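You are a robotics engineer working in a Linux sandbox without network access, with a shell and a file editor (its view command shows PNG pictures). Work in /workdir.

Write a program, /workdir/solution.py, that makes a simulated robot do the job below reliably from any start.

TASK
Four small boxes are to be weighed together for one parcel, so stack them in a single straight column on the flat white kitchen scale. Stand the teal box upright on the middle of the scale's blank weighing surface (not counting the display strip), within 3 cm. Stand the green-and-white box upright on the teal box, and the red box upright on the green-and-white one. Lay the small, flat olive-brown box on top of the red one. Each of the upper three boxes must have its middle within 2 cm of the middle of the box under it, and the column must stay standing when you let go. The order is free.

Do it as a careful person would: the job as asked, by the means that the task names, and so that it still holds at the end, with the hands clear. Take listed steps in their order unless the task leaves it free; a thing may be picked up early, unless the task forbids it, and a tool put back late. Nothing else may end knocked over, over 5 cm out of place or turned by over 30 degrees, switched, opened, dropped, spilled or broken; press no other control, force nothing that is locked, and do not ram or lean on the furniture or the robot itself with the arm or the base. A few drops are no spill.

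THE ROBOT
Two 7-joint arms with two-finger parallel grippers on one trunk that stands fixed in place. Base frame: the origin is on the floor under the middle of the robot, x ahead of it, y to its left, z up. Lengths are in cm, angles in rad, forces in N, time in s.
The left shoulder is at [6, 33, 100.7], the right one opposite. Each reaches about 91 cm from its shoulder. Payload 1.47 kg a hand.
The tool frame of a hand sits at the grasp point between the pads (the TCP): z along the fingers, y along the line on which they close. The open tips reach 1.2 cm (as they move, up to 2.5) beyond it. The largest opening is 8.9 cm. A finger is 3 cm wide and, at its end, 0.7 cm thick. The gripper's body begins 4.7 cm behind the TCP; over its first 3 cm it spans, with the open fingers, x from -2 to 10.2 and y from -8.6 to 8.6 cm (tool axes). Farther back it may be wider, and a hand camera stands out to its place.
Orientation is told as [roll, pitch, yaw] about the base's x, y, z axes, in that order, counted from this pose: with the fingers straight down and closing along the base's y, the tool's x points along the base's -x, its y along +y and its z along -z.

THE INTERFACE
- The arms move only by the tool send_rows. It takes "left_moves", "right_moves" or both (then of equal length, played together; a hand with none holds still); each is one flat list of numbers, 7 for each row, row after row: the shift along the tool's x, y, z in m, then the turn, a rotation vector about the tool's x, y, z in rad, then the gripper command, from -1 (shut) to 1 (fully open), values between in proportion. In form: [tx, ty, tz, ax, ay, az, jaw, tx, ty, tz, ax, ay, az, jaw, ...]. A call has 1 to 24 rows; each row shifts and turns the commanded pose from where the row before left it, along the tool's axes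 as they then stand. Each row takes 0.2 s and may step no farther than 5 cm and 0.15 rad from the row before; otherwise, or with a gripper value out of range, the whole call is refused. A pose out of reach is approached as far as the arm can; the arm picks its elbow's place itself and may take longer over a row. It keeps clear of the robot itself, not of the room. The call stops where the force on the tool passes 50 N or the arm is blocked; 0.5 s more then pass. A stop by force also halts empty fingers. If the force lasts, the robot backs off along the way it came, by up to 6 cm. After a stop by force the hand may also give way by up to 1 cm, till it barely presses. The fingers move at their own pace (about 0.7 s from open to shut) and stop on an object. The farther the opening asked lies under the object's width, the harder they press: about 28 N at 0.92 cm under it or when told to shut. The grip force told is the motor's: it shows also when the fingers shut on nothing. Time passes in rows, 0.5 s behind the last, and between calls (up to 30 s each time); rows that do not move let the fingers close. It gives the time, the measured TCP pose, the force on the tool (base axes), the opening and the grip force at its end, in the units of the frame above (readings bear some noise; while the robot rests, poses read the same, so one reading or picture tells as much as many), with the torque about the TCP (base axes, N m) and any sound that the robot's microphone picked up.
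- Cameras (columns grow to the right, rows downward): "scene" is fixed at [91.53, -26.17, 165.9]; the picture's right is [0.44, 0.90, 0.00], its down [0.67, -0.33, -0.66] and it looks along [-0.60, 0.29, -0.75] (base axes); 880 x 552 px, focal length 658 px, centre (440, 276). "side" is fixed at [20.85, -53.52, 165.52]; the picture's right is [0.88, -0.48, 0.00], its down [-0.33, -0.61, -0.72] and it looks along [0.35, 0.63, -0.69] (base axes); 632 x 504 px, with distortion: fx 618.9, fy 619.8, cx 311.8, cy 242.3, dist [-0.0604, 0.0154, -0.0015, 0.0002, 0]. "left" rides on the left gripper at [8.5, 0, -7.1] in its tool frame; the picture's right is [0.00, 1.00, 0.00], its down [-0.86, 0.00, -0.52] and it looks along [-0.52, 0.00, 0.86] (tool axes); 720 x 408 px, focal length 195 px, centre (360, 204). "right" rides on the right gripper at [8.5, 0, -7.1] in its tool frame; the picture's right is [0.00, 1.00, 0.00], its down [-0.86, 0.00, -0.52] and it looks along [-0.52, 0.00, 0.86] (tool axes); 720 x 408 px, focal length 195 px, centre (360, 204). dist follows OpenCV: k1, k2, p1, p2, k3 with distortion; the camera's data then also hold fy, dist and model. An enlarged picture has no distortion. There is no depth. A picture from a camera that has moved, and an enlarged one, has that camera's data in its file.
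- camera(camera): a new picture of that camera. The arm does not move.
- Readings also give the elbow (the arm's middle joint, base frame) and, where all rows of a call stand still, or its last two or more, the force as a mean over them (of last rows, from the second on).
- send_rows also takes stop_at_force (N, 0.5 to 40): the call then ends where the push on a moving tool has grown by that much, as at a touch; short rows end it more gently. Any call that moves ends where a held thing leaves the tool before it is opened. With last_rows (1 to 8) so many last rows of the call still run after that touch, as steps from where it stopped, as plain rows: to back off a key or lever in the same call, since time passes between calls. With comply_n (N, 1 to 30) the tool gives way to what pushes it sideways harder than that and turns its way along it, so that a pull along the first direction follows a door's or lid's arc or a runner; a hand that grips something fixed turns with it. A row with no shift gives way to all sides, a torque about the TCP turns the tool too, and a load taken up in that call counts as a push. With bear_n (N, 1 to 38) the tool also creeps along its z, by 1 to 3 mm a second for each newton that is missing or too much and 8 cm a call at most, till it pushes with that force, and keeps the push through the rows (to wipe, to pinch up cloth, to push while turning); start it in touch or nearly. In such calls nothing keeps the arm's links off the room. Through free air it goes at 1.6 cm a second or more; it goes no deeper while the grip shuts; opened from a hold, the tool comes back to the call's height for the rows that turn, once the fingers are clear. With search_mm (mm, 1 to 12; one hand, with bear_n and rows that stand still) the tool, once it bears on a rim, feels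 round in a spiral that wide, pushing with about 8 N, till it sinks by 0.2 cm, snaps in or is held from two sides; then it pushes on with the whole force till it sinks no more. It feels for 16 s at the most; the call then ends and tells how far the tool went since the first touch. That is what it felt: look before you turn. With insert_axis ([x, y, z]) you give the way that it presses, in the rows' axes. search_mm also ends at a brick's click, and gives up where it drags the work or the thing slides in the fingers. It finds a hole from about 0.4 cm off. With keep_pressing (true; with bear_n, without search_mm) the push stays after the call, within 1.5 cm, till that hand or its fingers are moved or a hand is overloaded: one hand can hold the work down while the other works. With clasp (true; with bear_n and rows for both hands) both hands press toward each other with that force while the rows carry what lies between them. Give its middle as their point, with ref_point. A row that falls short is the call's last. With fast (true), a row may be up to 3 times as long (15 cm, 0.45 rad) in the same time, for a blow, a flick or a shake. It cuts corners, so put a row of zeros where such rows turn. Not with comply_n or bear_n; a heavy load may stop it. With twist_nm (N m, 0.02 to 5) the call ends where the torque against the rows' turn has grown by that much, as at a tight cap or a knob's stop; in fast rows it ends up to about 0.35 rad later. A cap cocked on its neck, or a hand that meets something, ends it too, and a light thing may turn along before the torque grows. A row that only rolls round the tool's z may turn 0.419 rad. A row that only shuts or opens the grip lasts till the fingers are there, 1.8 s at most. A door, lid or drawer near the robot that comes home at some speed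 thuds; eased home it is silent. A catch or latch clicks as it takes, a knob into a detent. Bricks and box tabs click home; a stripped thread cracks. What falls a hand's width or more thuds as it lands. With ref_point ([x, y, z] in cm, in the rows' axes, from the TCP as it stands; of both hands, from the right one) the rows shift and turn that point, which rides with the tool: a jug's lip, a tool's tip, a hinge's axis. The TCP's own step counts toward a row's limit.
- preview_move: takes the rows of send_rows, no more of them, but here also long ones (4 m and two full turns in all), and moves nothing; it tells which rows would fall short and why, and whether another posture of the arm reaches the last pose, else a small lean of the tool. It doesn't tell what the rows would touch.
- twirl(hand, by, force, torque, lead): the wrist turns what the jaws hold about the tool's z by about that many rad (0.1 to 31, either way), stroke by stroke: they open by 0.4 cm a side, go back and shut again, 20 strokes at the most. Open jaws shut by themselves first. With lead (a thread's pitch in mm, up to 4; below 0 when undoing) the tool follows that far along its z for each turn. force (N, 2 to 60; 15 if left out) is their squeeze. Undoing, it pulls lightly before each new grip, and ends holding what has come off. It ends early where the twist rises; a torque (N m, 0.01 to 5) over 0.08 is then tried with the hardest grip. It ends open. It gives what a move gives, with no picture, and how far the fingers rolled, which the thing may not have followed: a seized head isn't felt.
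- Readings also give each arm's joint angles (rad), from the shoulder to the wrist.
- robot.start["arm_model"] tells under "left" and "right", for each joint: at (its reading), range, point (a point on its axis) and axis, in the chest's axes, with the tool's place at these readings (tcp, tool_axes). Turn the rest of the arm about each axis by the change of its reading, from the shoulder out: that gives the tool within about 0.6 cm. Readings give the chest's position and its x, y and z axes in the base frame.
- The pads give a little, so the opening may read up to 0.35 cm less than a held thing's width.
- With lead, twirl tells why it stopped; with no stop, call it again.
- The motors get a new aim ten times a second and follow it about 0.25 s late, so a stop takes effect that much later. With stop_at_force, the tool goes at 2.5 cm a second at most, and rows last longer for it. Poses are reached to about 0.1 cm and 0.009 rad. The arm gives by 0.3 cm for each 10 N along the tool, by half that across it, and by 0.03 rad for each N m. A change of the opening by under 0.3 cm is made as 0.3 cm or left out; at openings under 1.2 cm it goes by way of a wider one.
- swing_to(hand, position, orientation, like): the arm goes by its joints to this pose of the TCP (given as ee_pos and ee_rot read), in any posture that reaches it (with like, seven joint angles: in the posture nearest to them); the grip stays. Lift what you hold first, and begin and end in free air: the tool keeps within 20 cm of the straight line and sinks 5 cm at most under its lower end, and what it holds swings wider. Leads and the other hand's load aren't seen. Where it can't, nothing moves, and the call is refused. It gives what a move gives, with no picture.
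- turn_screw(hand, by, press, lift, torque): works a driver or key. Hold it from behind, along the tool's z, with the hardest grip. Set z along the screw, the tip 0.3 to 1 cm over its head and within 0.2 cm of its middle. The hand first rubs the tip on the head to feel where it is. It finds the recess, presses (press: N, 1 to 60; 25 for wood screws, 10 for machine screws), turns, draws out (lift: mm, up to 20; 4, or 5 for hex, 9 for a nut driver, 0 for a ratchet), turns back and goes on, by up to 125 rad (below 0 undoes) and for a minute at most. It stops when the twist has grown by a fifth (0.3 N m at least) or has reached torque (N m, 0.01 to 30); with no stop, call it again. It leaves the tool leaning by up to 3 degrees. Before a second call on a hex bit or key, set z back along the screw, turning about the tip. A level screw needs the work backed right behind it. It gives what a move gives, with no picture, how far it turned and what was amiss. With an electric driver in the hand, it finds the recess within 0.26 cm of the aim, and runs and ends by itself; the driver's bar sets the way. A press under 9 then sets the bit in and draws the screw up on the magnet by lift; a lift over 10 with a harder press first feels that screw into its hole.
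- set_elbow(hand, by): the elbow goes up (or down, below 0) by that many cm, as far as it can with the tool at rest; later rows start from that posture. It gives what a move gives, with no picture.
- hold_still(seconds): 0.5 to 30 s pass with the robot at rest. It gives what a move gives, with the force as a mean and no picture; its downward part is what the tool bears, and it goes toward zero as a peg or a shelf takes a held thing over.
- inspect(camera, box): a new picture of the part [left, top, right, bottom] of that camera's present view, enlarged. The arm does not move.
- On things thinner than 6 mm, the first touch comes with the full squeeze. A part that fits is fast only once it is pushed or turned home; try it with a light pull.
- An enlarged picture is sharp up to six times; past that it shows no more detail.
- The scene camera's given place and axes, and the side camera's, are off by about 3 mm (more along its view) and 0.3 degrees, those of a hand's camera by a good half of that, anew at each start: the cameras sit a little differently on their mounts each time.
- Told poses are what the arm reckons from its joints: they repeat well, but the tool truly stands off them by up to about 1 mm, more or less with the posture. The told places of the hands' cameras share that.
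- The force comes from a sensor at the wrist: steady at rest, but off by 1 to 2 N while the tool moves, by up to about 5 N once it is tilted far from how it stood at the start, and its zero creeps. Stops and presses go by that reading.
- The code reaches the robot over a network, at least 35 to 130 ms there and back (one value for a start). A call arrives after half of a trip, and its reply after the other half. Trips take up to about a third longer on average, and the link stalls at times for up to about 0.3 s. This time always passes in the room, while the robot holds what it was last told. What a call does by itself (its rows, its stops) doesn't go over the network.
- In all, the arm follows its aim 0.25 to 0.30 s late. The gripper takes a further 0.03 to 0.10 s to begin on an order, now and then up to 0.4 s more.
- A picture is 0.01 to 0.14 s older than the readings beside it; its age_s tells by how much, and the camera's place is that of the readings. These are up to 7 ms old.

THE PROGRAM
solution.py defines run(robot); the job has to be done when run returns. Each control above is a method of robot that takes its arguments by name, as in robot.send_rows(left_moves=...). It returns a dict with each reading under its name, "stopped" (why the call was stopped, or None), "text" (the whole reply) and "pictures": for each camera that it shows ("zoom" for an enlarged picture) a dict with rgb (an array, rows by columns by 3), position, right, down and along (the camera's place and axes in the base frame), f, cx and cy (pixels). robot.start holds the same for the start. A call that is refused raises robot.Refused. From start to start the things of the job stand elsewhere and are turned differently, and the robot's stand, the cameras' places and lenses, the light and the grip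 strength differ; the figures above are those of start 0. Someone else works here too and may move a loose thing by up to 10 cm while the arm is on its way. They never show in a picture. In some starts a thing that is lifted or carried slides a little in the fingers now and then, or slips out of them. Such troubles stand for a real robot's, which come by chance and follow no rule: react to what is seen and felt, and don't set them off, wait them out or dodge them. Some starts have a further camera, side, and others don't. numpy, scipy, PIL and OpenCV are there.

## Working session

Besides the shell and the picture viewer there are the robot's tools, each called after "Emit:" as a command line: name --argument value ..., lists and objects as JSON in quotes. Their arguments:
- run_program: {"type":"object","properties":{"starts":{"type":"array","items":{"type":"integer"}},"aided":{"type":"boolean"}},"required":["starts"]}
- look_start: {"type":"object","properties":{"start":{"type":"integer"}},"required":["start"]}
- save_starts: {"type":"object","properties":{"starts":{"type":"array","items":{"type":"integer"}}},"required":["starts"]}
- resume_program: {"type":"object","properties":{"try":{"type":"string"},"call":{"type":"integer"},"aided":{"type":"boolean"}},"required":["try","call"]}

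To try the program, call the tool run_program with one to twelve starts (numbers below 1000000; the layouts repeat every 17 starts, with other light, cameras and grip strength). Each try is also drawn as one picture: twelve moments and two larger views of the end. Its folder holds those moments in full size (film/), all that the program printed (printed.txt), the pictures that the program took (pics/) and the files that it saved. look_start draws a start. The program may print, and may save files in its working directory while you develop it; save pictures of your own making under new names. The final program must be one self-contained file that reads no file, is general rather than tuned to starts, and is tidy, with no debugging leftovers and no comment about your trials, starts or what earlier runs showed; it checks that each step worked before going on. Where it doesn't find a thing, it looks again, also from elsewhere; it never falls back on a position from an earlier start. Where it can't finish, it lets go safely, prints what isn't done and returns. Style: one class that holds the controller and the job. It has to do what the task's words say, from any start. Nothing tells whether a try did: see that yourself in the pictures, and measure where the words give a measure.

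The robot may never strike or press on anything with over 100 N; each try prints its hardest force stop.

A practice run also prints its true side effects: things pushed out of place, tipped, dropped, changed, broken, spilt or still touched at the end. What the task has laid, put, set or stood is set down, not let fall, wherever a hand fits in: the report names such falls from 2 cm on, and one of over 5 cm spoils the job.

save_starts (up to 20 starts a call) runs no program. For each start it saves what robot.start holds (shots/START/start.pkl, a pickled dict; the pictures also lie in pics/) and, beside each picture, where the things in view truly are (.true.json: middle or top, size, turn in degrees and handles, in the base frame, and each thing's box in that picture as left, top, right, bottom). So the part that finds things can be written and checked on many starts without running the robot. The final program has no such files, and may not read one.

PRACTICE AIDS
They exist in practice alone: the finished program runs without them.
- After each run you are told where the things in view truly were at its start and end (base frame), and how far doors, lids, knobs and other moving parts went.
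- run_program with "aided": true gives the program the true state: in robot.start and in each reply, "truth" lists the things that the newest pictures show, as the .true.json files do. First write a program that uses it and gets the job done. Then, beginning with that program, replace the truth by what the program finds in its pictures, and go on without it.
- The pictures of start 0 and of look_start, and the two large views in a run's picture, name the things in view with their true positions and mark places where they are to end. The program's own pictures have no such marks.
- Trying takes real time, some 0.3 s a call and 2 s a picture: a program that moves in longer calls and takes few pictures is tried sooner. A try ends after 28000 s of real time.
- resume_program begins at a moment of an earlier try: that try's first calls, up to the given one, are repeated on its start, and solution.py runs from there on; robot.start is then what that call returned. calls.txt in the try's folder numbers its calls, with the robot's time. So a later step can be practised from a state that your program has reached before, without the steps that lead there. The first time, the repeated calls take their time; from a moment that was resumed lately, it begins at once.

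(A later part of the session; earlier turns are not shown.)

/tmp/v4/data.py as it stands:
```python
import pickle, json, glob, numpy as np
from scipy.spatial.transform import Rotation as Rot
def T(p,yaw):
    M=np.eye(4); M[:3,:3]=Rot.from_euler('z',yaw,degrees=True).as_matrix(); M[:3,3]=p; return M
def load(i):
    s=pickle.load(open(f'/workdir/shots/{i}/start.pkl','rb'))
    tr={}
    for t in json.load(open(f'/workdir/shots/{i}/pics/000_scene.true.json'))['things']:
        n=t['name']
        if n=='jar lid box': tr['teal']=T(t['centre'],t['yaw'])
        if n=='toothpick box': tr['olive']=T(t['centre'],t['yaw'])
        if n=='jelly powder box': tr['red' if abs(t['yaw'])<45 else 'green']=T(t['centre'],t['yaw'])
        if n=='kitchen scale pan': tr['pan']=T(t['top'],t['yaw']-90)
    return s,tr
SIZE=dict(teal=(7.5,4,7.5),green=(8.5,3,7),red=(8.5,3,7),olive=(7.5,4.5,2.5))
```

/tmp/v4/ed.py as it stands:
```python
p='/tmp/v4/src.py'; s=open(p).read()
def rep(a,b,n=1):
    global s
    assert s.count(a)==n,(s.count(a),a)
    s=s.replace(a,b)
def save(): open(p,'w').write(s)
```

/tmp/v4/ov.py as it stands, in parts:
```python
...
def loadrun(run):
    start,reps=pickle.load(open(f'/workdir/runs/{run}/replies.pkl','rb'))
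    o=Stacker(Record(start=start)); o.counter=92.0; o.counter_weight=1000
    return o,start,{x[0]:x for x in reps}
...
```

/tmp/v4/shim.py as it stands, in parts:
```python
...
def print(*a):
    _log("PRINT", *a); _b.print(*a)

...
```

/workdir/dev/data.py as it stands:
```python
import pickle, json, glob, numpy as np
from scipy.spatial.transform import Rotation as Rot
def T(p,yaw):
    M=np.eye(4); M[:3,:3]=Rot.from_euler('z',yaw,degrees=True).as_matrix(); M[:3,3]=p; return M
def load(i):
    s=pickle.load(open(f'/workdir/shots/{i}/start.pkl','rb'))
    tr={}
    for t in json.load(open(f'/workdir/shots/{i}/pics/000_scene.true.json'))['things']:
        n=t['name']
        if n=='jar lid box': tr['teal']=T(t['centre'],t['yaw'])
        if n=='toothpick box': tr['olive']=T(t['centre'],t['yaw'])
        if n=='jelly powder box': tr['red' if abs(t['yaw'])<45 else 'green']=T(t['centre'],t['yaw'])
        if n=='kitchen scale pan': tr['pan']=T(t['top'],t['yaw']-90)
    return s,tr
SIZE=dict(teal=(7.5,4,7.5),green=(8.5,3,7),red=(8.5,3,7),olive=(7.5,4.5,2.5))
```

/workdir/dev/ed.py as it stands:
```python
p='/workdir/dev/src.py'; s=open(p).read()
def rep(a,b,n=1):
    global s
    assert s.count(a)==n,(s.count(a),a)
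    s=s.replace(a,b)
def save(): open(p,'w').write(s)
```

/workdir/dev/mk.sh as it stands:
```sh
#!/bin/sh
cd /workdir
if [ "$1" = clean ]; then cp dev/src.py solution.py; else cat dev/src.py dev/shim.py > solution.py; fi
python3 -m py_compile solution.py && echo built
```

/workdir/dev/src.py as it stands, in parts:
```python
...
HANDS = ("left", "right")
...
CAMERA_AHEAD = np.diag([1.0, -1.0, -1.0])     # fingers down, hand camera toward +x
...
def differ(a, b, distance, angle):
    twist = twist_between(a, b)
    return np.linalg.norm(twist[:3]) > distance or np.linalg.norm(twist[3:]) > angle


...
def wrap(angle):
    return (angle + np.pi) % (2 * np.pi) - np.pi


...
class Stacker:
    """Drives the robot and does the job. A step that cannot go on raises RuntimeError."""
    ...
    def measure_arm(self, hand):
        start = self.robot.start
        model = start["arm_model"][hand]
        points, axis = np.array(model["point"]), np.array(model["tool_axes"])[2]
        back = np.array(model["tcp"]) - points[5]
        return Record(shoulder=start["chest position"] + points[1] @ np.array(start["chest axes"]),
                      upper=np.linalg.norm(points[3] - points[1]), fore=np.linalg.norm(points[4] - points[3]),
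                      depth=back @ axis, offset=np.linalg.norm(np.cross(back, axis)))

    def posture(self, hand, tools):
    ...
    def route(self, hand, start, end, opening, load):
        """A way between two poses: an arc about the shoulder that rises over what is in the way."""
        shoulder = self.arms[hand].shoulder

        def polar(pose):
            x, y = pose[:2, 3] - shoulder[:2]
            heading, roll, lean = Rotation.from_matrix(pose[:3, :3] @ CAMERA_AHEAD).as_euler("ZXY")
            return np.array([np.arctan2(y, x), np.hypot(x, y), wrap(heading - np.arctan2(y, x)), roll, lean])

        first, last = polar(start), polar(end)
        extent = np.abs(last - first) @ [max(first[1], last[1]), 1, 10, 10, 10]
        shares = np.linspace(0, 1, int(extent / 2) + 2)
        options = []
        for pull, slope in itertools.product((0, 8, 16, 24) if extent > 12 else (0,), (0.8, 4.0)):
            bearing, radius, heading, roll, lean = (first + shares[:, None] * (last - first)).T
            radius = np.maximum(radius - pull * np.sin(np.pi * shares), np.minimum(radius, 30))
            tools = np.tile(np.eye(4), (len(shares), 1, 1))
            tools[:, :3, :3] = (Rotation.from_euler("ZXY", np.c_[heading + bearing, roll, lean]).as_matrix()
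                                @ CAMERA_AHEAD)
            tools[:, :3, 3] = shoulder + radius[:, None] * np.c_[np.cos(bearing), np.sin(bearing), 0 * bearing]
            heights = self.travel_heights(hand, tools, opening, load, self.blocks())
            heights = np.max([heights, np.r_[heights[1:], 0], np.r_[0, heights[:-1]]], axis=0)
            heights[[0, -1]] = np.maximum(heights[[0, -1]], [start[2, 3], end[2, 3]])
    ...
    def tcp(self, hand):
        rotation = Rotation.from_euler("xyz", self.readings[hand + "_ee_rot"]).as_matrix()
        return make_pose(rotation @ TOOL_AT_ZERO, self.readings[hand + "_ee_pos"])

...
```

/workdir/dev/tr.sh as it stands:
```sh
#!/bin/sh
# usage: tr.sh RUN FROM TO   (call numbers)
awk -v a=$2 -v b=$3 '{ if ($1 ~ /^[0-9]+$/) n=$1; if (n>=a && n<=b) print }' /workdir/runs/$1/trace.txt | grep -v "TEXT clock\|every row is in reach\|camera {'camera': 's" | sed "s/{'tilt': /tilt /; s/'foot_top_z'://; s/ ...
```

```bash
cd /workdir && sh dev/tr.sh 013_start216 95 260 230 | grep -v "camera" | awk 'BEGIN{p=""} {k=$2" "$3" "$4" "$5; if ($2=="preview_move" && k==p) n++; else {if(n) print "   (+" n " alike)"; n=0; print}; p=k}' | head -90; echo; sh dev/tr.sh 013_start211 185 225 200 | head -40
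```

```text
95 preview_move right hand would fall short: row 8, 9, 10, 11, 12, 13, 14, 15, 16, 17, 18, 19, 20, 21, 22, 23, 24 (row 8: joint 2, 7 at its end (1 is at the shoulder); short by 1.2 cm and 0.122 rad; another posture of the arm reac
   (+2 alike)
  MOVE teal left lean 24 w 4.0 d 5.1 open 6.6 rel 6.6 cost 0.5 stack [ 45.   -18.67  97.42] up[0. 0. 1.] yaw180 cpu 14.0
99 left 1 {} t=82.8 [ 32.06  72.04 105.75] [-0.    0.    2.54] [ 0.   0.  -0.2] 6.6 0.1 q[ 0.4 -0.2 -1.3] sag0  
101 left 23 {} t=89.6 [ 44.99 -13.9  105.68] [-0.    0.42  2.74] [ 0.  -0.1 -0.2] 6.6 0.1 q[0.6 0.2 0.4] sag0  
  MOVED teal
  SEEN counter 91.87 scale [ 45. -19.] unseen  unsettled {'teal'} built 0
     teal [ 46.16 -14.36  97.42] up[0. 0. 1.] yaw157
105 left 3 {} t=94.0 [ 45.65 -14.06 105.8 ] [-0.    0.42  2.74] [-0.2  0.1 -0.2] 6.6 0.0 q[0.6 0.2 0.4] sag0  
106 left 18 {F: 4.0} t=98.2 [ 45.68 -14.12  98.91] [-0.    0.42  2.74] [-0.1 -0.1 -0.3] 6.6 0.1 q[0.6 0.2 0.3] sag0  
108 left 1 {} t=100.0 [ 45.67 -14.13  98.96] [-0.    0.42  2.74] [-0.1 -0.1 -0.1] 3.92 26.6 q[0.6 0.2 0.4] sag0  
109 left 6 {} t=101.8 [ 45.68 -14.09 104.64] [-0.    0.42  2.74] [-0.2 -0.4 -1.1] 3.92 26.4 q[0.6 0.2 0.4] sag0  
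111 left 5 {} t=103.7 [ 44.53 -18.95 104.6 ] [-0.    0.42  3.14] [ 0.  -0.2 -0.9] 3.92 26.6 q[0.8 0.4 0.3] sag0  
  SEEN counter 91.97 scale [ 45. -19.] unseen  unsettled {'teal'} built 0
     green [58.07 -1.82 95.47] up[0. 0. 1.] yaw90
     red [56.78  7.59 95.47] up[0. 0. 1.] yaw180
     olive [34.27 28.81 93.22] up[0. 0. 1.] yaw-91  WRONG true [34.5, 28.1, 93.2] yaw -91.0 tilt 0
115 left 2 {} t=106.5 [ 44.54 -18.93 104.6 ] [-0.    0.42  3.14] [-0.1 -0.2 -1. ] 3.92 27.0 q[0.8 0.4 0.3] sag0  
116 left 24 {F: 2.5} t=111.9 [ 44.68 -19.   100.93] [-0.    0.42  3.14] [ 0.   0.  -1.1] 3.92 26.3 q[0.8 0.4 0.3] sag0  
117 left 24 {F: 2.5} t=115.7 [ 44.67 -18.99  98.95] [-0.    0.42  3.14] [-0.2 -0.4  0.1] 3.92 26.2 q[0.8 0.5 0.3] sag0 STOP stopped in row 16 (left hand): the force on the tool changed by as much as was asked; the commanded pose n
118 left 1 {} t=116.9 [ 44.67 -18.99  98.95] [-0.    0.42  3.14] [-0.2 -0.1 -0.3] 6.6 0.1 q[0.8 0.5 0.3] sag0  
119 left 7 {} t=118.9 [ 44.62 -18.99 105.81] [-0.    0.42  3.14] [-0.3 -0.2 -0.3] 6.6 0.1 q[0.8 0.4 0.3] sag0  
  SEEN counter 91.97 scale [ 45. -19.] unseen  unsettled  built 1
     teal [ 45.22 -18.99  97.52] up[-0.  0.  1.] yaw180
124 left 24 {} t=127.4 [ 31.94  72.03 105.49] [0.   0.01 2.55] [ 0.  -0.1 -0.3] 6.6 0.1 q[ 0.6 -0.4 -1.4] sag2  
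125 preview_move right hand would fall short: row 4, 5, 6, 7, 8, 9 (row 4: the arm would meet the robot's body; short by 4.6 cm and 0.436 rad; another posture of the arm reaches the last pose)
   (+9 alike)
  MOVE green left lean 32 w 3.0 d 5.1 open 5.6 rel 5.6 cost 1.1 stack [ 45.22 -18.99 104.77] up[-0. -0.  1.] yaw180 cpu 5.1
136 left 1 {} t=133.4 [ 31.96  71.98 105.48] [0.   0.01 2.55] [ 0.  -0.1 -0.2] 5.6 0.0 q[ 0.6 -0.4 -1.4] sag2  
138 left 20 {} t=138.5 [ 58.01  -1.04 103.48] [-0.    0.56  1.56] [-0.1 -0.1 -0.1] 5.6 0.0 q[ 1.1  0.4 -0.9] sag1  
  SEEN counter 91.97 scale [ 45. -19.] unseen  unsettled  built 1
142 left 3 {} t=141.8 [ 58.28  -1.21 103.56] [-0.    0.56  1.57] [-0.2 -0.1  0. ] 5.6 0.1 q[ 1.1  0.5 -0.9] sag1  
143 left 17 {F: 4.0} t=145.8 [58.28 -1.16 96.87] [-0.    0.56  1.57] [-0.4 -0.3 -0.1] 5.6 0.1 q[ 1.1  0.5 -0.9] sag2  
145 left 1 {} t=148.1 [58.31 -1.14 96.97] [-0.    0.56  1.57] [ 0.2 -0.4  0. ] 2.92 26.9 q[ 1.1  0.5 -0.9] sag2  
146 left 7 {} t=150.1 [ 58.27  -1.13 104.56] [-0.    0.56  1.57] [-0.1 -0.3 -1.2] 2.92 27.0 q[ 1.1  0.5 -0.9] sag1  
148 left 16 {} t=154.2 [ 44.28 -18.87 111.51] [ 0.    0.56 -3.14] [-0.1 -0.3 -1.1] 2.92 26.7 q[ 1.9  0.8 -1.5] sag6  
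149 set_elbow left 0 {'hand': 'left', 'by': 6.173471789190899} t=155.8 [ 44.27 -18.94 111.54] [ 0.01  0.56 -3.14] [-0.3 -0.3 -1.2] 2.92 26.9 q[ 1.7  0.5 -0.8] sag1  
  SEEN counter 92.08 scale [ 45. -19.] unseen  unsettled  built 1
     teal [ 45.22 -18.99  97.63] up[-0.  0.  1.] yaw180
     red [56.78  7.59 95.58] up[0. 0. 1.] yaw180
     olive [34.27 28.81 93.33] up[0. 0. 1.] yaw-91  WRONG true [34.5, 28.1, 93.2] yaw -91.0 tilt 0
153 left 2 {} t=158.3 [ 44.29 -18.93 111.49] [ 0.01  0.56 -3.14] [-0.3 -0.1 -1.2] 2.92 27.6 q[ 1.7  0.5 -0.8] sag1  
154 left 24 {F: 2.5} t=163.7 [ 44.17 -18.99 108.02] [ 0.01  0.56 -3.14] [ 0.  -0.1 -1.3] 2.92 27.2 q[ 1.7  0.5 -0.8] sag1  
155 left 24 {F: 2.5} t=167.2 [ 44.12 -18.92 106.29] [ 0.    0.56 -3.14] [-0.3  0.2  0.1] 2.92 27.0 q[ 1.7  0.5 -0.8] sag1 STOP stopped in row 14 (left hand): the force on the tool changed by as much as was asked; the commanded pos
156 left 1 {} t=168.2 [ 44.12 -18.92 106.28] [ 0.    0.56 -3.14] [ 0.  -0.2 -0.1] 5.56 0.0 q[ 1.7  0.5 -0.8] sag1  
157 left 7 {} t=170.2 [ 44.13 -18.98 113.14] [0.   0.56 3.14] [ 0.1 -0.2 -0.3] 5.56 0.2 q[ 1.6  0.5 -0.8] sag1  
  SEEN counter 92.08 scale [ 45. -19.] unseen  unsettled  built 2
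     green [ 45.   -18.92 104.88] up[ 0. -0.  1.] yaw180
162 left 24 {} t=178.6 [ 32.31  71.17 104.55] [0.01 0.01 2.55] [ 0.1 -0.4 -0.3] 5.56 0.0 q[ 1.  -1.3 -1. ] sag18  
163 left 1 {} t=179.4 [ 31.97  72.03 105.78] [ 0.   -0.    2.54] [ 0.1 -0.3 -0.3] 5.56 0.1 q[ 1.1 -1.2 -1. ] sag17  
164 set_elbow left 0 {'hand': 'left', 'by': 17.3083029284292} t=181.1 [ 31.97  71.96 105.76] [ 0.   -0.    2.54] [-0.3 -0.1 -0.5] 5.56 0.0 q[ 0.5 -0.2 -1.3] sag1  
165 preview_move right hand would fall short: row 5, 6, 7, 8, 9, 10, 11, 12, 13, 14, 15, 16, 17, 18, 19, 20, 21, 22 (row 5: the arm would meet the robot's body; short by 5.5 cm and 0.349 rad; another posture of the arm reaches the
   (+7 alike)
  MOVE red left lean 32 w 3.0 d 5.1 open 5.6 rel 5.6 cost 1.8 stack [ 45.   -18.92 111.88] up[-0.  0.  1.] yaw180 cpu 5.3
175 left 18 {} t=191.7 [ 55.92   7.59 103.73] [ 0.    0.56 -3.14] [ 0.  -0.3 -0.4] 5.56 0.1 q[ 0.3 -0.   0.2] sag0  
  SEEN counter 92.08 scale [ 45.   -18.67] unseen  unsettled  built 2
179 left 2 {} t=194.6 [ 56.03   7.53 103.74] [ 0.    0.56 -3.14] [-0.2 -0.2 -0.5] 5.56 0.1 q[ 0.3 -0.   0.2] sag0  
180 left 17 {F: 4.0} t=199.4 [55.97  7.43 97.14] [ 0.    0.56 -3.14] [-0.1 -0.3 -0.5] 5.56 0.2 q[0.3 0.  0.2] sag-0  
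182 left 1 {} t=201.2 [55.97  7.44 97.13] [ 0.    0.56 -3.14] [-0.1 -0.3 -0.3] 2.92 26.6 q[0.3 0.  0.2] sag0  
183 left 7 {} t=203.4 [ 55.97   7.47 104.8 ] [ 0.    0.56 -3.14] [ 0.1 -0.1 -1.1] 2.92 27.1 q[ 0.3 -0.1  0.2] sag0  
185 left 20 {} t=208.3 [ 44.14 -18.98 118.79] [ 0.    0.56 -3.14] [-0.1 -0.3 -1.2] 2.92 26.8 q[0.9 0.5 0.4] sag0  
  SEEN counter 92.15 scale [ 45. -19.] unseen  unsettled  built 2
     teal [ 45.22 -18.99  97.7 ] up[-0.  0.  1.] yaw180
     green [ 45.   -18.92 104.95] up[ 0. -0.  1.] yaw180
     olive [34.27 28.81 93.4 ] up[0. 0. 1.] yaw-91  WRONG true [34.5, 28.1, 93.2] yaw -91.0 tilt 0
189 left 2 {} t=210.7 [ 44.12 -18.99 118.78] [ 0.    0.56 -3.14] [-0.1 -0.3 -1.3] 2.92 26.9 q[0.9 0.5 0.4] sag0  
190 left 24 {F: 2.5} t=216.1 [ 43.99 -18.97 115.27] [ 0.    0.56 -3.14] [-0.1 -0.1 -1.3] 2.92 27.2 q[0.8 0.4 0.4] sag0  
191 left 24 {F: 2.5} t=219.8 [ 43.93 -18.96 113.46] [ 0.    0.56 -3.14] [-0.4  0.1  0.1] 2.92 26.7 q[0.8 0.4 0.4] sag0 STOP stopped in row 16 (left hand): the force on the tool changed by as much as was asked; the commanded pose n
192 left 1 {} t=220.8 [ 43.93 -18.96 113.46] [ 0.    0.56 -3.14] [-0.6 -0.1 -0.3] 5.56 0.1 q[0.8 0.4 0.4] sag0  
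193 left 7 {} t=222.8 [ 43.93 -19.04 120.24] [ 0.    0.56 -3.14] [ 0.  -0.3 -0.2] 5.56 0.0 q[0.9 0.5 0.4] sag0  
  SEEN counter 92.15 scale [ 45. -19.] unseen  unsettled  built 3
     red [ 44.83 -18.96 111.95] up[-0. -0.  1.] yaw-180
198 left 24 {} t=231.1 [ 32.42  71.2  104.65] [0.   0.01 2.55] [ 0.  -0.4 -0.1] 5.56 0.0 q[ 0.6 -0.4 -1.3] sag2  
199 left 1 {} t=231.9 [ 32.07  71.98 105.83] [0.   0.01 2.54] [ 0.  -0.1 -0.4] 5.56 0.0 q[ 0.6 -0.4 -1.4] sag2  
200 preview_move right hand would fall short: row 5, 6, 7, 8, 9, 10, 11, 12, 13, 14, 15, 16, 17, 18, 19, 20, 21, 22 (row 5: the arm would meet the robot's body; short by 7.5 cm and 0.506 rad; another posture of the arm reaches the
   (+14 alike)
  MOVE olive left lean 40 w 4.5 d 1.9 open 7.1 rel 7.1 cost 3.9 stack [ 44.83 -18.96 116.7 ] up[-0. -0.  1.] yaw-180 cpu 14.5
216 left 1 {} t=247.8 [ 32.07  71.96 105.8 ] [-0.   -0.01  2.54] [-0.1 -0.2 -0.3] 7.04 0.0 q[ 0.6 -0.4 -1.4] sag2  
218 left 19 {} t=252.9 [ 34.29  26.95 101.92] [ 0.   0.7 -1.6] [-0.1 -0.2 -0.4] 7.04 0.1 q[-0.4 -0.7  0.9] sag4  
  SEEN counter 92.15 scale [ 45.   -18.67] unseen  unsettled  built 3
222 left 3 {} t=256.0 [ 34.42  26.38 101.94] [ 0.    0.7  -1.59] [-0.2 -0.2 -0.3] 7.04 0.0 q[-0.4 -0.7  0.9] sag4  
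223 left 16 {F: 4.0} t=259.8 [34.45 26.4  95.61] [-0.    0.7  -1.59] [-0.1 -0.2 -0.4] 7.04 0.1 q[-0.4 -0.6  1. ] sag4  
225 left 1 {} t=261.6 [34.46 26.37 95.65] [ 0.    0.7  -1.59] [-0.2 -0.2 -0.1] 4.36 25.8 q[-0.4 -0.6  1. ] sag4  
226 left 7 {} t=263.6 [ 34.41  26.37 103.28] [ 0.    0.7  -1.59] [ 0.1  0.  -0.6] 4.36 25.9 q[-0.4 -0.7  0.9] sag4  
228 left 24 {} t=269.7 [ 45.28  -9.2  117.47] [ 0.01  0.7  -2.86] [-0.2  0.  -0.6] 4.36 25.7 q[-1.1 -0.4  1.9] sag1  
229 left 7 {} t=271.7 [ 43.03 -18.94 121.7 ] [ 0.    0.7  -3.14] [-0.2 -0.1 -0.7] 4.36 26.3 q[-1.3 -0.5  2.1] sag1  
  SEEN counter 92.14 scale [ 45. -19.] unseen  unsettled  built 3
     teal [ 45.22 -18.99  97.69] up[-0.  0.  1.] yaw180
     green [ 45.   -18.92 104.94] up[ 0. -0.  1.] yaw180
     red [ 44.83 -18.96 111.94] up[-0. -0.  1.] yaw-180

185 right 1 {} t=300.1 [ 49.03 -18.93 119.7 ] [-0.    0.56  3.13] [-0.1  0.2  0.2] 7.04 0.0 q[ 0.2 -0.5  0.2] sag0  
187 right 16 {} t=304.2 [ 47.58  16.78 100.89] [-0.   -0.   -1.59] [ 0.3 -0.1  0. ] 7.04 0.0 q[0.8 0.7 0.2] sag0  
188 camera {'camera': 'right'} t=None
  SEEN counter 91.60 scale [ 50.33 -19.33] unseen  unsettled  built 3
191 camera {'camera': 'right'} t=None
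  SEEN counter 91.56 scale [ 50.33 -19.33] unseen  unsettled  built 3
     teal [ 50.39 -18.96  97.11] up[0. 0. 1.] yaw180
     green [ 50.37 -18.88 104.36] up[-0. -0.  1.] yaw179
     red [ 50.09 -18.94 111.36] up[-0. -0.  1.] yaw179
     olive [47.72 16.08 92.81] up[0. 0. 1.] yaw-90
  MOVE olive right lean 12 w 7.5 d 1.9 open 8.9 rel 8.9 cost 2.2 stack [ 50.09 -18.94 116.11] up[0. 0. 1.] yaw-1 cpu 0.6
195 right 1 {} t=309.3 [ 47.58  16.78 100.93] [ 0.   -0.   -1.59] [0.1 0.  0.2] 8.84 0.1 q[0.8 0.7 0.2] sag0  
197 right 14 {} t=312.9 [ 47.44  16.09 100.55] [0.   0.21 3.14] [0.3 0.  0. ] 8.84 0.2 q[ 1.   0.5 -0.1] sag0  
198 camera {'camera': 'right'} t=None
  SEEN counter 91.56 scale [ 50.33 -19.33] unseen  unsettled  built 3
201 right 3 {} t=315.8 [ 47.32  16.26 100.52] [0.   0.21 3.14] [0.2 0.1 0.3] 8.84 0.0 q[ 1.   0.5 -0.1] sag0  
202 right 17 {F: 4.0} t=319.8 [47.31 16.23 94.04] [0.   0.21 3.14] [-0.1  0.1  0.3] 8.84 0.0 q[ 1.   0.5 -0.1] sag-0  
203 camera {'camera': 'right'} t=None
204 right 1 {} t=321.3 [47.31 16.25 94.16] [0.   0.21 3.14] [0.2 0.8 2.2] 7.36 21.6 q[ 1.   0.5 -0.1] sag0  
205 right 7 {} t=323.3 [ 47.28  16.24 101.6 ] [0.   0.21 3.14] [ 0.   0.  -0.4] 7.36 21.8 q[ 1.   0.5 -0.1] sag0  
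207 right 24 {} t=329.3 [ 49.   -17.51 120.23] [ 0.    0.21 -1.7 ] [0.  0.2 0.1] 7.36 21.5 q[ 0.7 -0.1 -0.4] sag0  
208 right 2 {} t=330.2 [ 50.11 -19.25 120.23] [-0.    0.21 -1.58] [-0.3  0.1  0. ] 7.36 21.5 q[ 0.6 -0.  -0.5] sag0  
209 camera {'camera': 'right'} t=None
  SEEN counter 91.57 scale [ 50.33 -19.33] unseen  unsettled  built 3
     teal [ 50.39 -18.96  97.12] up[0. 0. 1.] yaw180
     green [ 50.37 -18.88 104.37] up[-0. -0.  1.] yaw179
     red [ 50.09 -18.94 111.37] up[-0. -0.  1.] yaw179
212 right 2 {} t=332.6 [ 50.09 -19.2  120.19] [-0.    0.21 -1.58] [-0.2  0.1 -0.1] 7.36 21.4 q[ 0.6 -0.  -0.5] sag0  
213 right 24 {F: 2.5} t=337.7 [ 50.05 -19.2  117.42] [-0.    0.21 -1.58] [0.3 0.2 1.1] 7.36 21.6 q[ 0.7 -0.1 -0.4] sag0 STOP stopped in row 22 (right hand): the force on the tool changed by as much as
214 right 1 {} t=338.6 [ 50.05 -19.2  117.42] [-0.    0.21 -1.58] [0.2 0.1 0. ] 8.84 0.1 q[ 0.7 -0.1 -0.4] sag0  
215 right 5 {} t=340.2 [ 50.06 -19.21 121.57] [ 0.    0.21 -1.58] [-0.1  0.2  0.1] 8.84 0.1 q[ 0.6  0.  -0.5] sag0  
216 camera {'camera': 'right'} t=None
  SEEN counter 91.57 scale [ 50.33 -19.33] unseen  unsettled  built 4
     olive [ 50.05 -18.91 116.12] up[ 0. -0.  1.] yaw-1
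220 right 17 {} t=346.3 [ 31.89 -72.02 105.83] [ 0.    0.   -2.54] [-0.3  0.2  0.1] 8.84 0.0 q[ 0.1 -0.1 -1.1] sag0  
221 inspect {'camera': 'scene', 'box': [201, 197, 741, 536]} t=None
222 inspect {'camera': 'side', 'box': [64, 143, 348, 369]} t=None
  SEEN counter 91.57 scale [ 50.   -19.33] unseen  unsettled  built 4
PRINT Done: the four boxes stand in one column on the scale.
```

View /workdir/runs/013_start216/film.png

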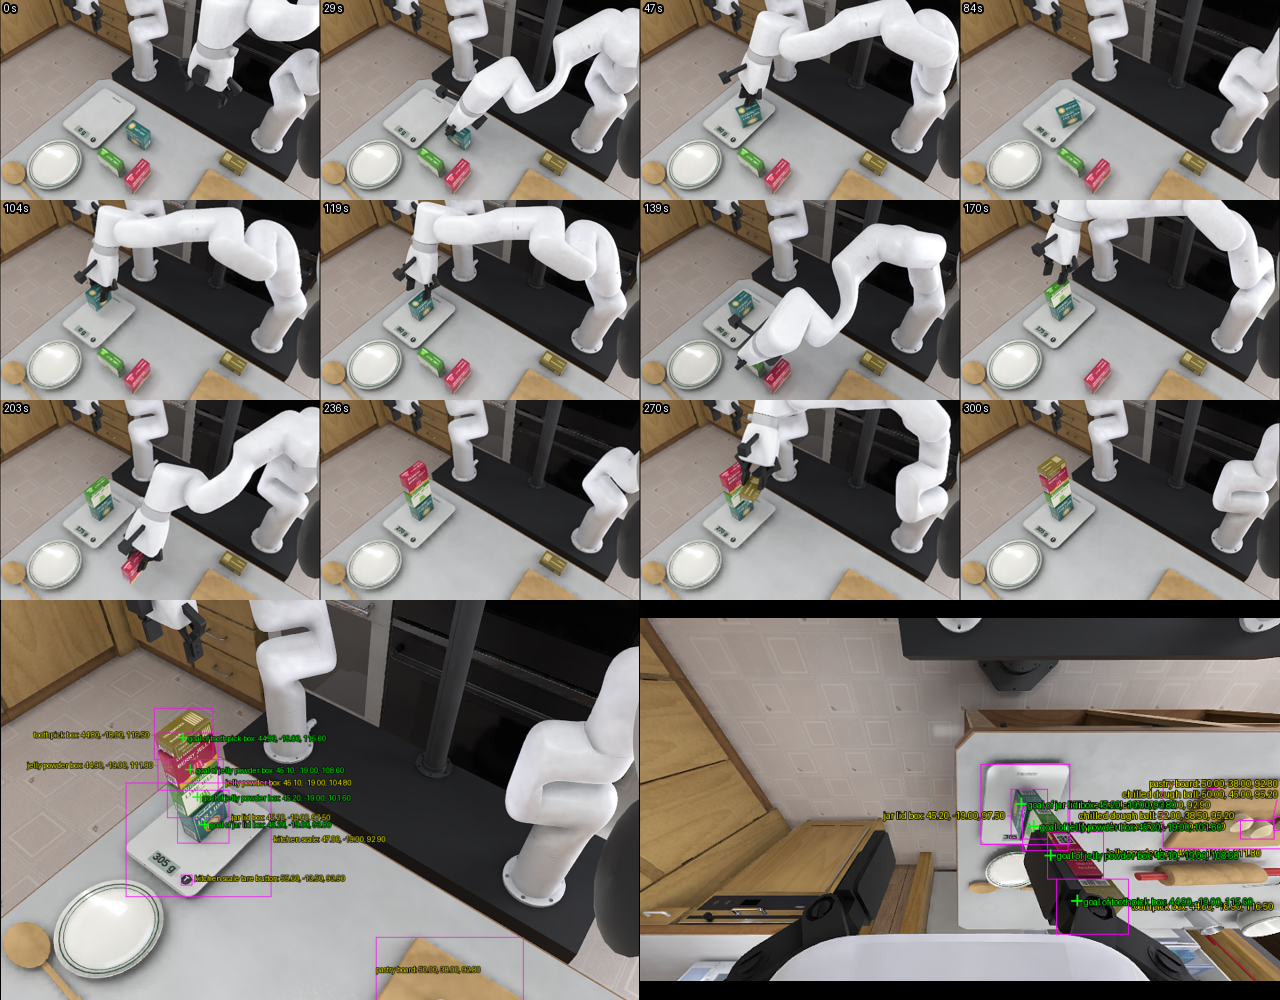

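```bash
cd /workdir && grep -v "camera\|TEXT" runs/013_start216/trace.txt | head -40 | cut -c1-330; sh dev/tr.sh 013_start216 232 260 260 | grep -v camera; python3 - <<'EOF'
import pickle,numpy as np
np.set_printoptions(precision=2,suppress=True,linewidth=200)
s,_=pickle.load(open('/workdir/runs/013_start216/replies.pkl','rb'))
for k in s:
    if k not in('pictures','arm_model','truth','text'): print(k,s[k])
print(s['arm_model']['right']['range'])
EOF
```

```text
  SEEN counter 91.76 scale [ 45. -19.] unseen  unsettled  built 0
     teal [45.78 -1.6  95.51] up[0. 0. 1.] yaw92
     green [58.07 -1.82 95.26] up[0. 0. 1.] yaw90
     red [56.78  7.59 95.26] up[0. 0. 1.] yaw180
     olive [34.27 28.81 93.01] up[0. 0. 1.] yaw-91  WRONG true [34.5, 28.1, 93.2] yaw -91.0 tilt 0
1 preview_move every row is in reach
2 send_rows left 22 {} t=18.1 [ 32.    72.1  105.73] [0.   0.   2.54] [ 0.   0.1 -0.1] 8.88 0.1 q[ 0.1 -0.1 -1. ] sag0  
3 preview_move right hand would fall short: row 4, 5, 6, 7, 8, 9 (row 4: the arm would meet the robot's body; short by 2.2 cm and 0.297 rad; another posture of the arm reaches the last pose)
4 preview_move right hand would fall short: row 4, 5, 6, 7, 8, 9 (row 4: the arm would meet the robot's body; short by 2.1 cm and 0.297 rad; another posture of the arm reaches the last pose)
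5 preview_move right hand would fall short: row 4, 5, 6, 7, 8, 9 (row 4: joint 2, 7 at its end (1 is at the shoulder); short by 2.6 cm and 0.384 rad; another posture of the arm reaches the last pose)
6 preview_move right hand would fall short: row 8, 9, 10, 11, 12, 13, 14, 15, 16, 17, 18, 19, 20, 21, 22 (row 8: joint 7 at its end (1 is at the shoulder); short by 1.2 cm and 0.052 rad; another posture of the arm reaches the last pose)
7 preview_move right hand would fall short: row 8, 9, 10, 11, 12, 13, 14, 15, 16, 17, 18, 19, 20, 21, 22 (row 8: joint 1, 7 at its end (1 is at the shoulder); short by 1.5 cm and 0.052 rad; another posture of the arm reaches the last pose)
8 preview_move right hand would fall short: row 9, 10, 11, 12, 13, 14, 15, 16, 17, 18, 19, 20, 21, 22, 23, 24 (row 9: joint 2, 7 at its end (1 is at the shoulder); short by 1.3 cm and 0.175 rad; another posture of the arm reaches the last pose)
9 preview_move right hand would fall short: row 9, 10, 11, 12, 13, 14, 15, 16, 17, 18, 19, 20, 21, 22, 23, 24 (row 9: joint 2, 7 at its end (1 is at the shoulder); short by 1.3 cm and 0.175 rad; another posture of the arm reaches the last pose)
10 preview_move right hand would fall short: row 8, 9, 10, 11, 12, 13, 14, 15, 16, 17, 18, 19, 20, 21, 22, 23, 24 (row 8: joint 2, 7 at its end (1 is at the shoulder); short by 1.2 cm and 0.122 rad; another posture of the arm reaches the last pose)
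11 preview_move right hand would fall short: row 9, 10, 11, 12, 13, 14, 15, 16, 17, 18, 19, 20, 21, 22, 23, 24 (row 9: joint 2, 7 at its end (1 is at the shoulder); short by 1.3 cm and 0.175 rad; another posture of the arm reaches the last pose)
12 preview_move every row is in reach
  MOVE teal left lean 24 w 4.0 d 5.1 open 6.6 rel 6.6 cost 0.5 stack [ 45.   -19.    97.31] up[0. 0. 1.] yaw-179 cpu 13.8
13 send_rows left 1 {} t=23.2 [ 32.02  72.05 105.72] [-0.    0.    2.54] [-0.1  0.1 -0.1] 6.6 0.0 q[ 0.1 -0.1 -1. ] sag0  
14 preview_move every row is in reach
15 send_rows left 20 {} t=28.4 [ 45.8   -0.96 103.59] [0.   0.42 1.6 ] [ 0.1  0.1 -0.1] 6.6 0.0 q[ 0.8 -0.  -0.2] sag-0  
  SEEN counter 91.76 scale [ 45. -19.] unseen  unsettled  built 0
19 send_rows left 3 {} t=31.6 [ 45.83  -0.75 103.69] [-0.    0.42  1.58] [ 0.   0.2 -0.4] 6.6 0.0 q[ 0.8 -0.  -0.2] sag-0  
20 send_rows left 17 {'stop_at_force': 4.0} t=35.6 [45.81 -0.73 97.16] [-0.    0.42  1.58] [-0.1  0.1 -0.1] 6.6 0.1 q[ 0.8  0.  -0.2] sag0  
22 send_rows left 1 {} t=37.5 [45.82 -0.74 97.16] [-0.    0.42  1.58] [-0.3  0.3  0. ] 3.88 26.9 q[ 0.8  0.  -0.2] sag-0  
23 send_rows left 7 {} t=39.5 [ 45.76  -0.78 104.76] [-0.    0.42  1.58] [-0.2  0.2 -0.9] 3.88 27.0 q[ 0.7 -0.  -0.2] sag0  
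24 send_rows left 11 {} t=42.5 [ 45.39 -14.03 104.68] [-0.    0.42  2.75] [-0.2  0.1 -1. ] 3.88 27.1 q[ 1.   0.2 -0.1] sag0  
PRINT forced drop of teal 4.6 from the column
25 send_rows left 1 {} t=43.5 [ 45.36 -14.08 104.75] [-0.    0.42  2.74] [-0.1 -0.2 -0.2] 4.8 0.0 q[ 1.   0.2 -0.1] sag0  
26 hold_still left 0 {'seconds': 0.5} t=44.6 [ 45.36 -14.08 104.74] [-0.    0.42  2.74] [-0.2  0.  -0.2] 4.8 0.1 q[ 1.   0.2 -0.1] sag0  
26 hold_still right 0 {'seconds': 0.5} t=44.6 [ 32.69 -32.89 119.91] [0.   0.   0.01] [0.  0.2 0.2] 8.88 0.0 q[ 1.  -0.7 -0.5] sag3  
27 send_rows left 1 {} t=45.6 [ 45.36 -14.08 104.74] [-0.    0.42  2.74] [-0.2  0.  -0.2] 3.2 0.0 q[ 1.   0.2 -0.1] sag0  
PRINT The teal box has slipped out of the fingers.
28 send_rows left 4 {} t=47.0 [ 45.34 -14.04 106.74] [-0.    0.42  2.75] [-0.3 -0.1 -0.2] 3.2 0.1 q[ 1.   0.2 -0.1] sag-0  
  SEEN counter 91.87 scale [ 45. -19.] unseen  unsettled {'teal'} built 0
     teal [ 46.02 -14.36  97.42] up[ 0. -0.  1.] yaw157
     green [58.07 -1.82 95.37] up[0. 0. 1.] yaw90
     red [56.78  7.59 95.37] up[0. 0. 1.] yaw180
     olive [34.27 28.81 93.12] up[0. 0. 1.] yaw-91  WRONG true [34.5, 28.1, 93.2] yaw -91.0 tilt 0
  EXAMINE [ 46.02 -14.36  97.42]
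  SEEN counter 92.14 scale [ 45. -19.] unseen  unsettled  built 3
     teal [ 45.22 -18.99  97.69] up[-0.  0.  1.] yaw180
     green [ 45.   -18.92 104.94] up[ 0. -0.  1.] yaw180
     red [ 44.83 -18.96 111.94] up[-0. -0.  1.] yaw-180
233 left 2 {} t=274.1 [ 43.04 -18.95 121.67] [ 0.    0.7  -3.14] [-0.2 -0.3 -0.5] 4.36 24.9 q[-1.3 -0.5  2.1] sag1  
234 left 24 {F: 2.5} t=279.3 [ 43.08 -18.9  118.94] [ 0.    0.7  -3.14] [-0.1 -0.2 -0.2] 4.36 25.1 q[-1.3 -0.5  2.1] sag1 STOP stopped in row 23 (left hand): the force on the tool changed by as much as was asked; the commanded pose now lies on the row's line, 
235 left 1 {} t=280.5 [ 43.08 -18.9  118.93] [ 0.    0.7  -3.14] [ 0.  -0.1 -0.3] 7.16 0.0 q[-1.3 -0.5  2.1] sag1  
236 left 5 {} t=282.1 [ 43.09 -18.94 122.4 ] [ 0.    0.7  -3.14] [ 0.   0.1 -0.4] 7.16 0.0 q[-1.4 -0.6  2.1] sag1  
  SEEN counter 92.14 scale [ 45. -19.] unseen  unsettled  built 4
     olive [ 44.88 -18.91 116.69] up[ 0. -0.  1.] yaw180
241 left 24 {} t=290.4 [ 32.93  69.55 102.49] [0.   0.02 2.56] [-0.2 -0.3 -0.1] 7.16 0.1 q[-2.   1.5  2.2] sag23  
242 left 2 {} t=291.4 [ 31.97  72.07 105.97] [ 0.   -0.    2.54] [ 0.4 -0.2  0. ] 7.16 0.0 q[-2.   1.4  2.2] sag20  
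243 set_elbow left 0 {'hand': 'left', 'by': 20.408302928429194} t=293.2 [ 31.92  72.04 105.93] [ 0.   -0.01  2.54] [-0.3 -0.1  0.1] 7.16 0.0 q[-2.7  0.2  1.8] sag1  
244 swing_to left 0 {'hand': 'left', 'position': [31.92, 72.04, 105.93], 'orientation': [0.001, -0.005, 2.543], 'like': [0.0, 0.0, 0.0, 1.812, -0.222, 1.386, -1.408]} t=296.6 [ 31.87  72.01 106.  ] [ 0.   -0.01  2.54] [-0.1 -0.2 -0.2] 7.16 0.1 q[-0.5 -0.  -0.5
245 preview_move right hand would fall short: row 9, 10, 11, 12, 13, 14, 15, 16, 17, 18, 19, 20, 21, 22, 23, 24 (row 9: joint 2, 7 at its end (1 is at the shoulder); short by 1.3 cm and 0.157 rad; another posture of the arm reaches the last pose)
246 preview_move right hand would fall short: row 8, 9, 10, 11, 12, 13, 14, 15, 16, 17, 18, 19, 20, 21, 22, 23, 24 (row 8: joint 2, 7 at its end (1 is at the shoulder); short by 1.2 cm and 0.122 rad; another posture of the arm reaches the last pose)
247 preview_move right hand would fall short: row 9, 10, 11, 12, 13, 14, 15, 16, 17, 18, 19, 20, 21, 22, 23, 24 (row 9: joint 2, 7 at its end (1 is at the shoulder); short by 1.3 cm and 0.157 rad; another posture of the arm reaches the last pose)
248 preview_move right hand would fall short: row 9, 10, 11, 12, 13, 14, 15, 16, 17, 18, 19, 20, 21, 22, 23, 24 (row 9: joint 2, 7 at its end (1 is at the shoulder); short by 1.3 cm and 0.157 rad; another posture of the arm reaches the last pose)
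  SEEN counter 92.14 scale [ 45.   -18.67] unseen  unsettled  built 4
251 preview_move right hand would fall short: row 9, 10, 11, 12, 13, 14, 15, 16, 17, 18, 19, 20, 21, 22, 23, 24 (row 9: joint 2, 7 at its end (1 is at the shoulder); short by 1.3 cm and 0.157 rad; another posture of the arm reaches the last pose)
252 preview_move right hand would fall short: row 8, 9, 10, 11, 12, 13, 14, 15, 16, 17, 18, 19, 20, 21, 22, 23, 24 (row 8: joint 2, 7 at its end (1 is at the shoulder); short by 1.2 cm and 0.122 rad; another posture of the arm reaches the last pose)
253 preview_move right hand would fall short: row 9, 10, 11, 12, 13, 14, 15, 16, 17, 18, 19, 20, 21, 22, 23, 24 (row 9: joint 2, 7 at its end (1 is at the shoulder); short by 1.3 cm and 0.157 rad; another posture of the arm reaches the last pose)
254 preview_move right hand would fall short: row 9, 10, 11, 12, 13, 14, 15, 16, 17, 18, 19, 20, 21, 22, 23, 24 (row 9: joint 2, 7 at its end (1 is at the shoulder); short by 1.3 cm and 0.157 rad; another posture of the arm reaches the last pose)
PRINT Done: the four boxes stand in one column on the scale.
stopped None
clock 0.0
left_ee_pos [36.16, 14.98, 119.91]
left_ee_rot [0.002, -0.002, 0.0]
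left_contact_force [0.0, 0.0, 0.0]
left_ft_torque [0.0, 0.0, 0.0]
left_gripper_width 8.88
left_grasp_force 0.1
left_joint angles [0.962, -0.351, -0.304, 1.696, -0.108, 1.778, -2.489]
left_elbow [4.2, 38.31, 129.91]
right_ee_pos [32.69, -32.89, 119.91]
right_ee_rot [0.0, 0.0, 0.01]
right_contact_force [0.0, 0.0, 0.0]
right_ft_torque [0.0, 0.0, 0.0]
right_gripper_width 8.88
right_grasp_force 0.1
right_joint angles [0.97, -0.74, -0.475, 1.866, -0.337, 1.937, -2.669]
right_elbow [-1.21, -47.8, 125.5]
chest position [0.01, 0.01, 100.72]
chest axes [[1.0, 0.0, 0.0], [0.0, 1.0, 0.0], [0.0, 0.0, 1.0]]
[[-3.05433, 3.05433], [-2.02458, 2.05949], [-3.05433, 3.05433], [-0.05236, 3.15905], [-3.05433, 3.05433], [-1.65806, 3.10669], [-3.05433, 3.05433]]
```

```bash
cd /workdir && python3 - <<'EOF'
import sys; sys.path.insert(0,'/workdir/dev')
import data
from src import *
np.set_printoptions(precision=2,suppress=True,linewidth=200)
for i in list(range(17))+[29,46,18,35]:
    s,tr=data.load(i); o=Stacker(Record(start=s)); out=[]
    for h in HANDS:
        p=o.tcp(h); x,y=p[:2,3]-o.arms[h].shoulder[:2]
        hd=Rotation.from_matrix(p[:3,:3]@CAMERA_AHEAD).as_euler('ZXY')[0]
        m=s['arm_model'][h]
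        out.append('%s %s rel %.2f q7 %.2f sign %.2f'%(h,p[:3,3],wrap(hd-np.arctan2(y,x)),s[h+'_joint angles'][6],np.dot(m['axis'][6],np.array(m['tool_axes'])[2])))
    print(i,*out)
EOF
python3 - <<'EOF'
import sys,glob; sys.path.insert(0,'/workdir/dev')
from ov import *
E={h:[] for h in HANDS}
for d in glob.glob('/workdir/runs/01[123]_*'):
    o,start,R=loadrun(d.split('/')[-1])
    for x in R.values():
        o.readings=x[4]['readings']
        for h in HANDS:
            p=o.tcp(h); xx,y=p[:2,3]-o.arms[h].shoulder[:2]
            hd=Rotation.from_matrix(p[:3,:3]@CAMERA_AHEAD).as_euler('ZXY')[0]
            E[h].append((wrap(hd-np.arctan2(y,xx)),o.readings[h+'_joint angles'][6]))
for h in HANDS:
    e=np.array(E[h]); d=e[:,0]-e[:,1]*(1 if h=='left' else -1); print(h,np.percentile(d,[0,1,50,99,100]),e[:,0].min(),e[:,0].max(),e[:,1].min(),e[:,1].max())
EOF
```

```text
0 left [ 35.63  16.31 124.42] rel -2.63 q7 -2.51 sign -1.00 right [ 31.06  -7.71 126.14] rel 2.35 q7 -2.38 sign 1.00
1 left [ 30.61  24.45 117.19] rel -2.81 q7 -2.39 sign -1.00 right [ 31.94  -2.59 123.45] rel 2.28 q7 -2.29 sign 1.00
2 left [ 31.76  22.86 117.36] rel -2.77 q7 -2.46 sign -1.00 right [ 31.55  -5.69 127.23] rel 2.32 q7 -2.34 sign 1.00
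3 left [ 36.19  14.91 121.24] rel -2.60 q7 -2.44 sign -1.00 right [ 30.21 -10.7  127.16] rel 2.40 q7 -2.40 sign 1.00
4 left [ 30.69  24.32 125.06] rel -2.80 q7 -2.49 sign -1.00 right [ 32.04  -0.22 121.6 ] rel 2.24 q7 -2.25 sign 1.00
5 left [ 29.22  13.22 126.91] rel -2.44 q7 -2.41 sign -1.00 right [ 36.57 -13.97 124.58] rel 2.59 q7 -2.50 sign 1.00
6 left [ 35.6   16.32 124.44] rel -2.63 q7 -2.45 sign -1.00 right [ 37.26 -11.94 118.17] rel 2.55 q7 -2.47 sign 1.00
7 left [ 36.15  15.09 119.28] rel -2.61 q7 -2.52 sign -1.00 right [ 30.81  -8.82 127.67] rel 2.37 q7 -2.38 sign 1.00
8 left [ 32.56  21.76 119.44] rel -2.74 q7 -2.42 sign -1.00 right [ 36.03 -15.35 124.66] rel 2.61 q7 -2.47 sign 1.00
9 left [ 35.57  16.48 126.53] rel -2.63 q7 -2.47 sign -1.00 right [ 35.23 -17.15 118.67] rel 2.64 q7 -2.41 sign 1.00
10 left [ 30.09  25.06 117.14] rel -2.82 q7 -2.34 sign -1.00 right [ 41.   -52.51 120.85] rel -2.63 q7 2.57 sign 1.00
11 left [ 35.52  16.53 120.54] rel -2.63 q7 -2.47 sign -1.00 right [ 29.52 -12.51 127.69] rel 2.42 q7 -2.40 sign 1.00
12 left [ 34.87  17.81 121.37] rel -2.66 q7 -2.37 sign -1.00 right [ 32.72 -32.96 122.93] rel 3.14 q7 -2.63 sign 1.00
13 left [ 33.94  19.53 122.04] rel -2.69 q7 -2.55 sign -1.00 right [ 38.3   -8.1  120.29] rel 2.48 q7 -2.49 sign 1.00
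14 left [ 34.19  19.03 118.41] rel -2.68 q7 -2.35 sign -1.00 right [ 37.16 -12.31 122.22] rel 2.56 q7 -2.50 sign 1.00
15 left [ 36.27  14.93 124.43] rel -2.61 q7 -2.54 sign -1.00 right [ 34.41 -18.67 119.7 ] rel 2.68 q7 -2.42 sign 1.00
16 left [ 34.96  17.69 118.13] rel -2.66 q7 -2.41 sign -1.00 right [ 38.22  -8.54 120.09] rel 2.49 q7 -2.49 sign 1.00
29 left [ 29.15  13.28 126.67] rel -2.44 q7 -2.41 sign -1.00 right [ 32.68 -32.99 122.95] rel 3.14 q7 -2.67 sign 1.00
46 left [ 34.14  19.19 118.18] rel -2.69 q7 -2.56 sign -1.00 right [ 43.38 -32.99 118.21] rel 3.14 q7 -2.33 sign 1.00
18 left [ 29.22  26.06 121.93] rel -2.85 q7 -2.42 sign -1.00 right [ 31.95  -2.24 115.08] rel 2.27 q7 -2.29 sign 1.00
35 left [ 30.66  24.34 119.43] rel -2.81 q7 -2.35 sign -1.00 right [ 32.03  -1.69 120.5 ] rel 2.26 q7 -2.28 sign 1.00
left [-1.46 -0.52 -0.07  0.9   1.4 ] -2.6090701402552536 2.5790376573648217 -2.782 2.318
right [-5.81 -5.8   0.03  0.55  0.99] -3.1363421673269927 2.3269926366544915 -2.669 2.655
```

```bash
cd /workdir && python3 - <<'EOF'
import sys; sys.path.insert(0,'dev')
from ed import *
rep('''                      depth=back @ axis, offset=np.linalg.norm(np.cross(back, axis)))
''','''                      depth=back @ axis, offset=np.linalg.norm(np.cross(back, axis)),
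                      handedness=np.sign(axis @ model["axis"][6]))
''')
rep('''        first, last = polar(start), polar(end)
''','''        first, last = polar(start), polar(end)
        if not differ(start, self.aim[hand], 1.0, 0.1):
            # Near half a turn, only the last joint tells which way round the hand is free to go.
            wound = -self.arms[hand].handedness * self.readings[hand + "_joint angles"][6]
            first[2] = wound + wrap(first[2] - wound)
''')
save()
EOF
sh dev/mk.sh; python3 -c "print([(s,s%17) for s in range(300,317)])"
```

```text
built
[(300, 11), (301, 12), (302, 13), (303, 14), (304, 15), (305, 16), (306, 0), (307, 1), (308, 2), (309, 3), (310, 4), (311, 5), (312, 6), (313, 7), (314, 8), (315, 9), (316, 10)]
```

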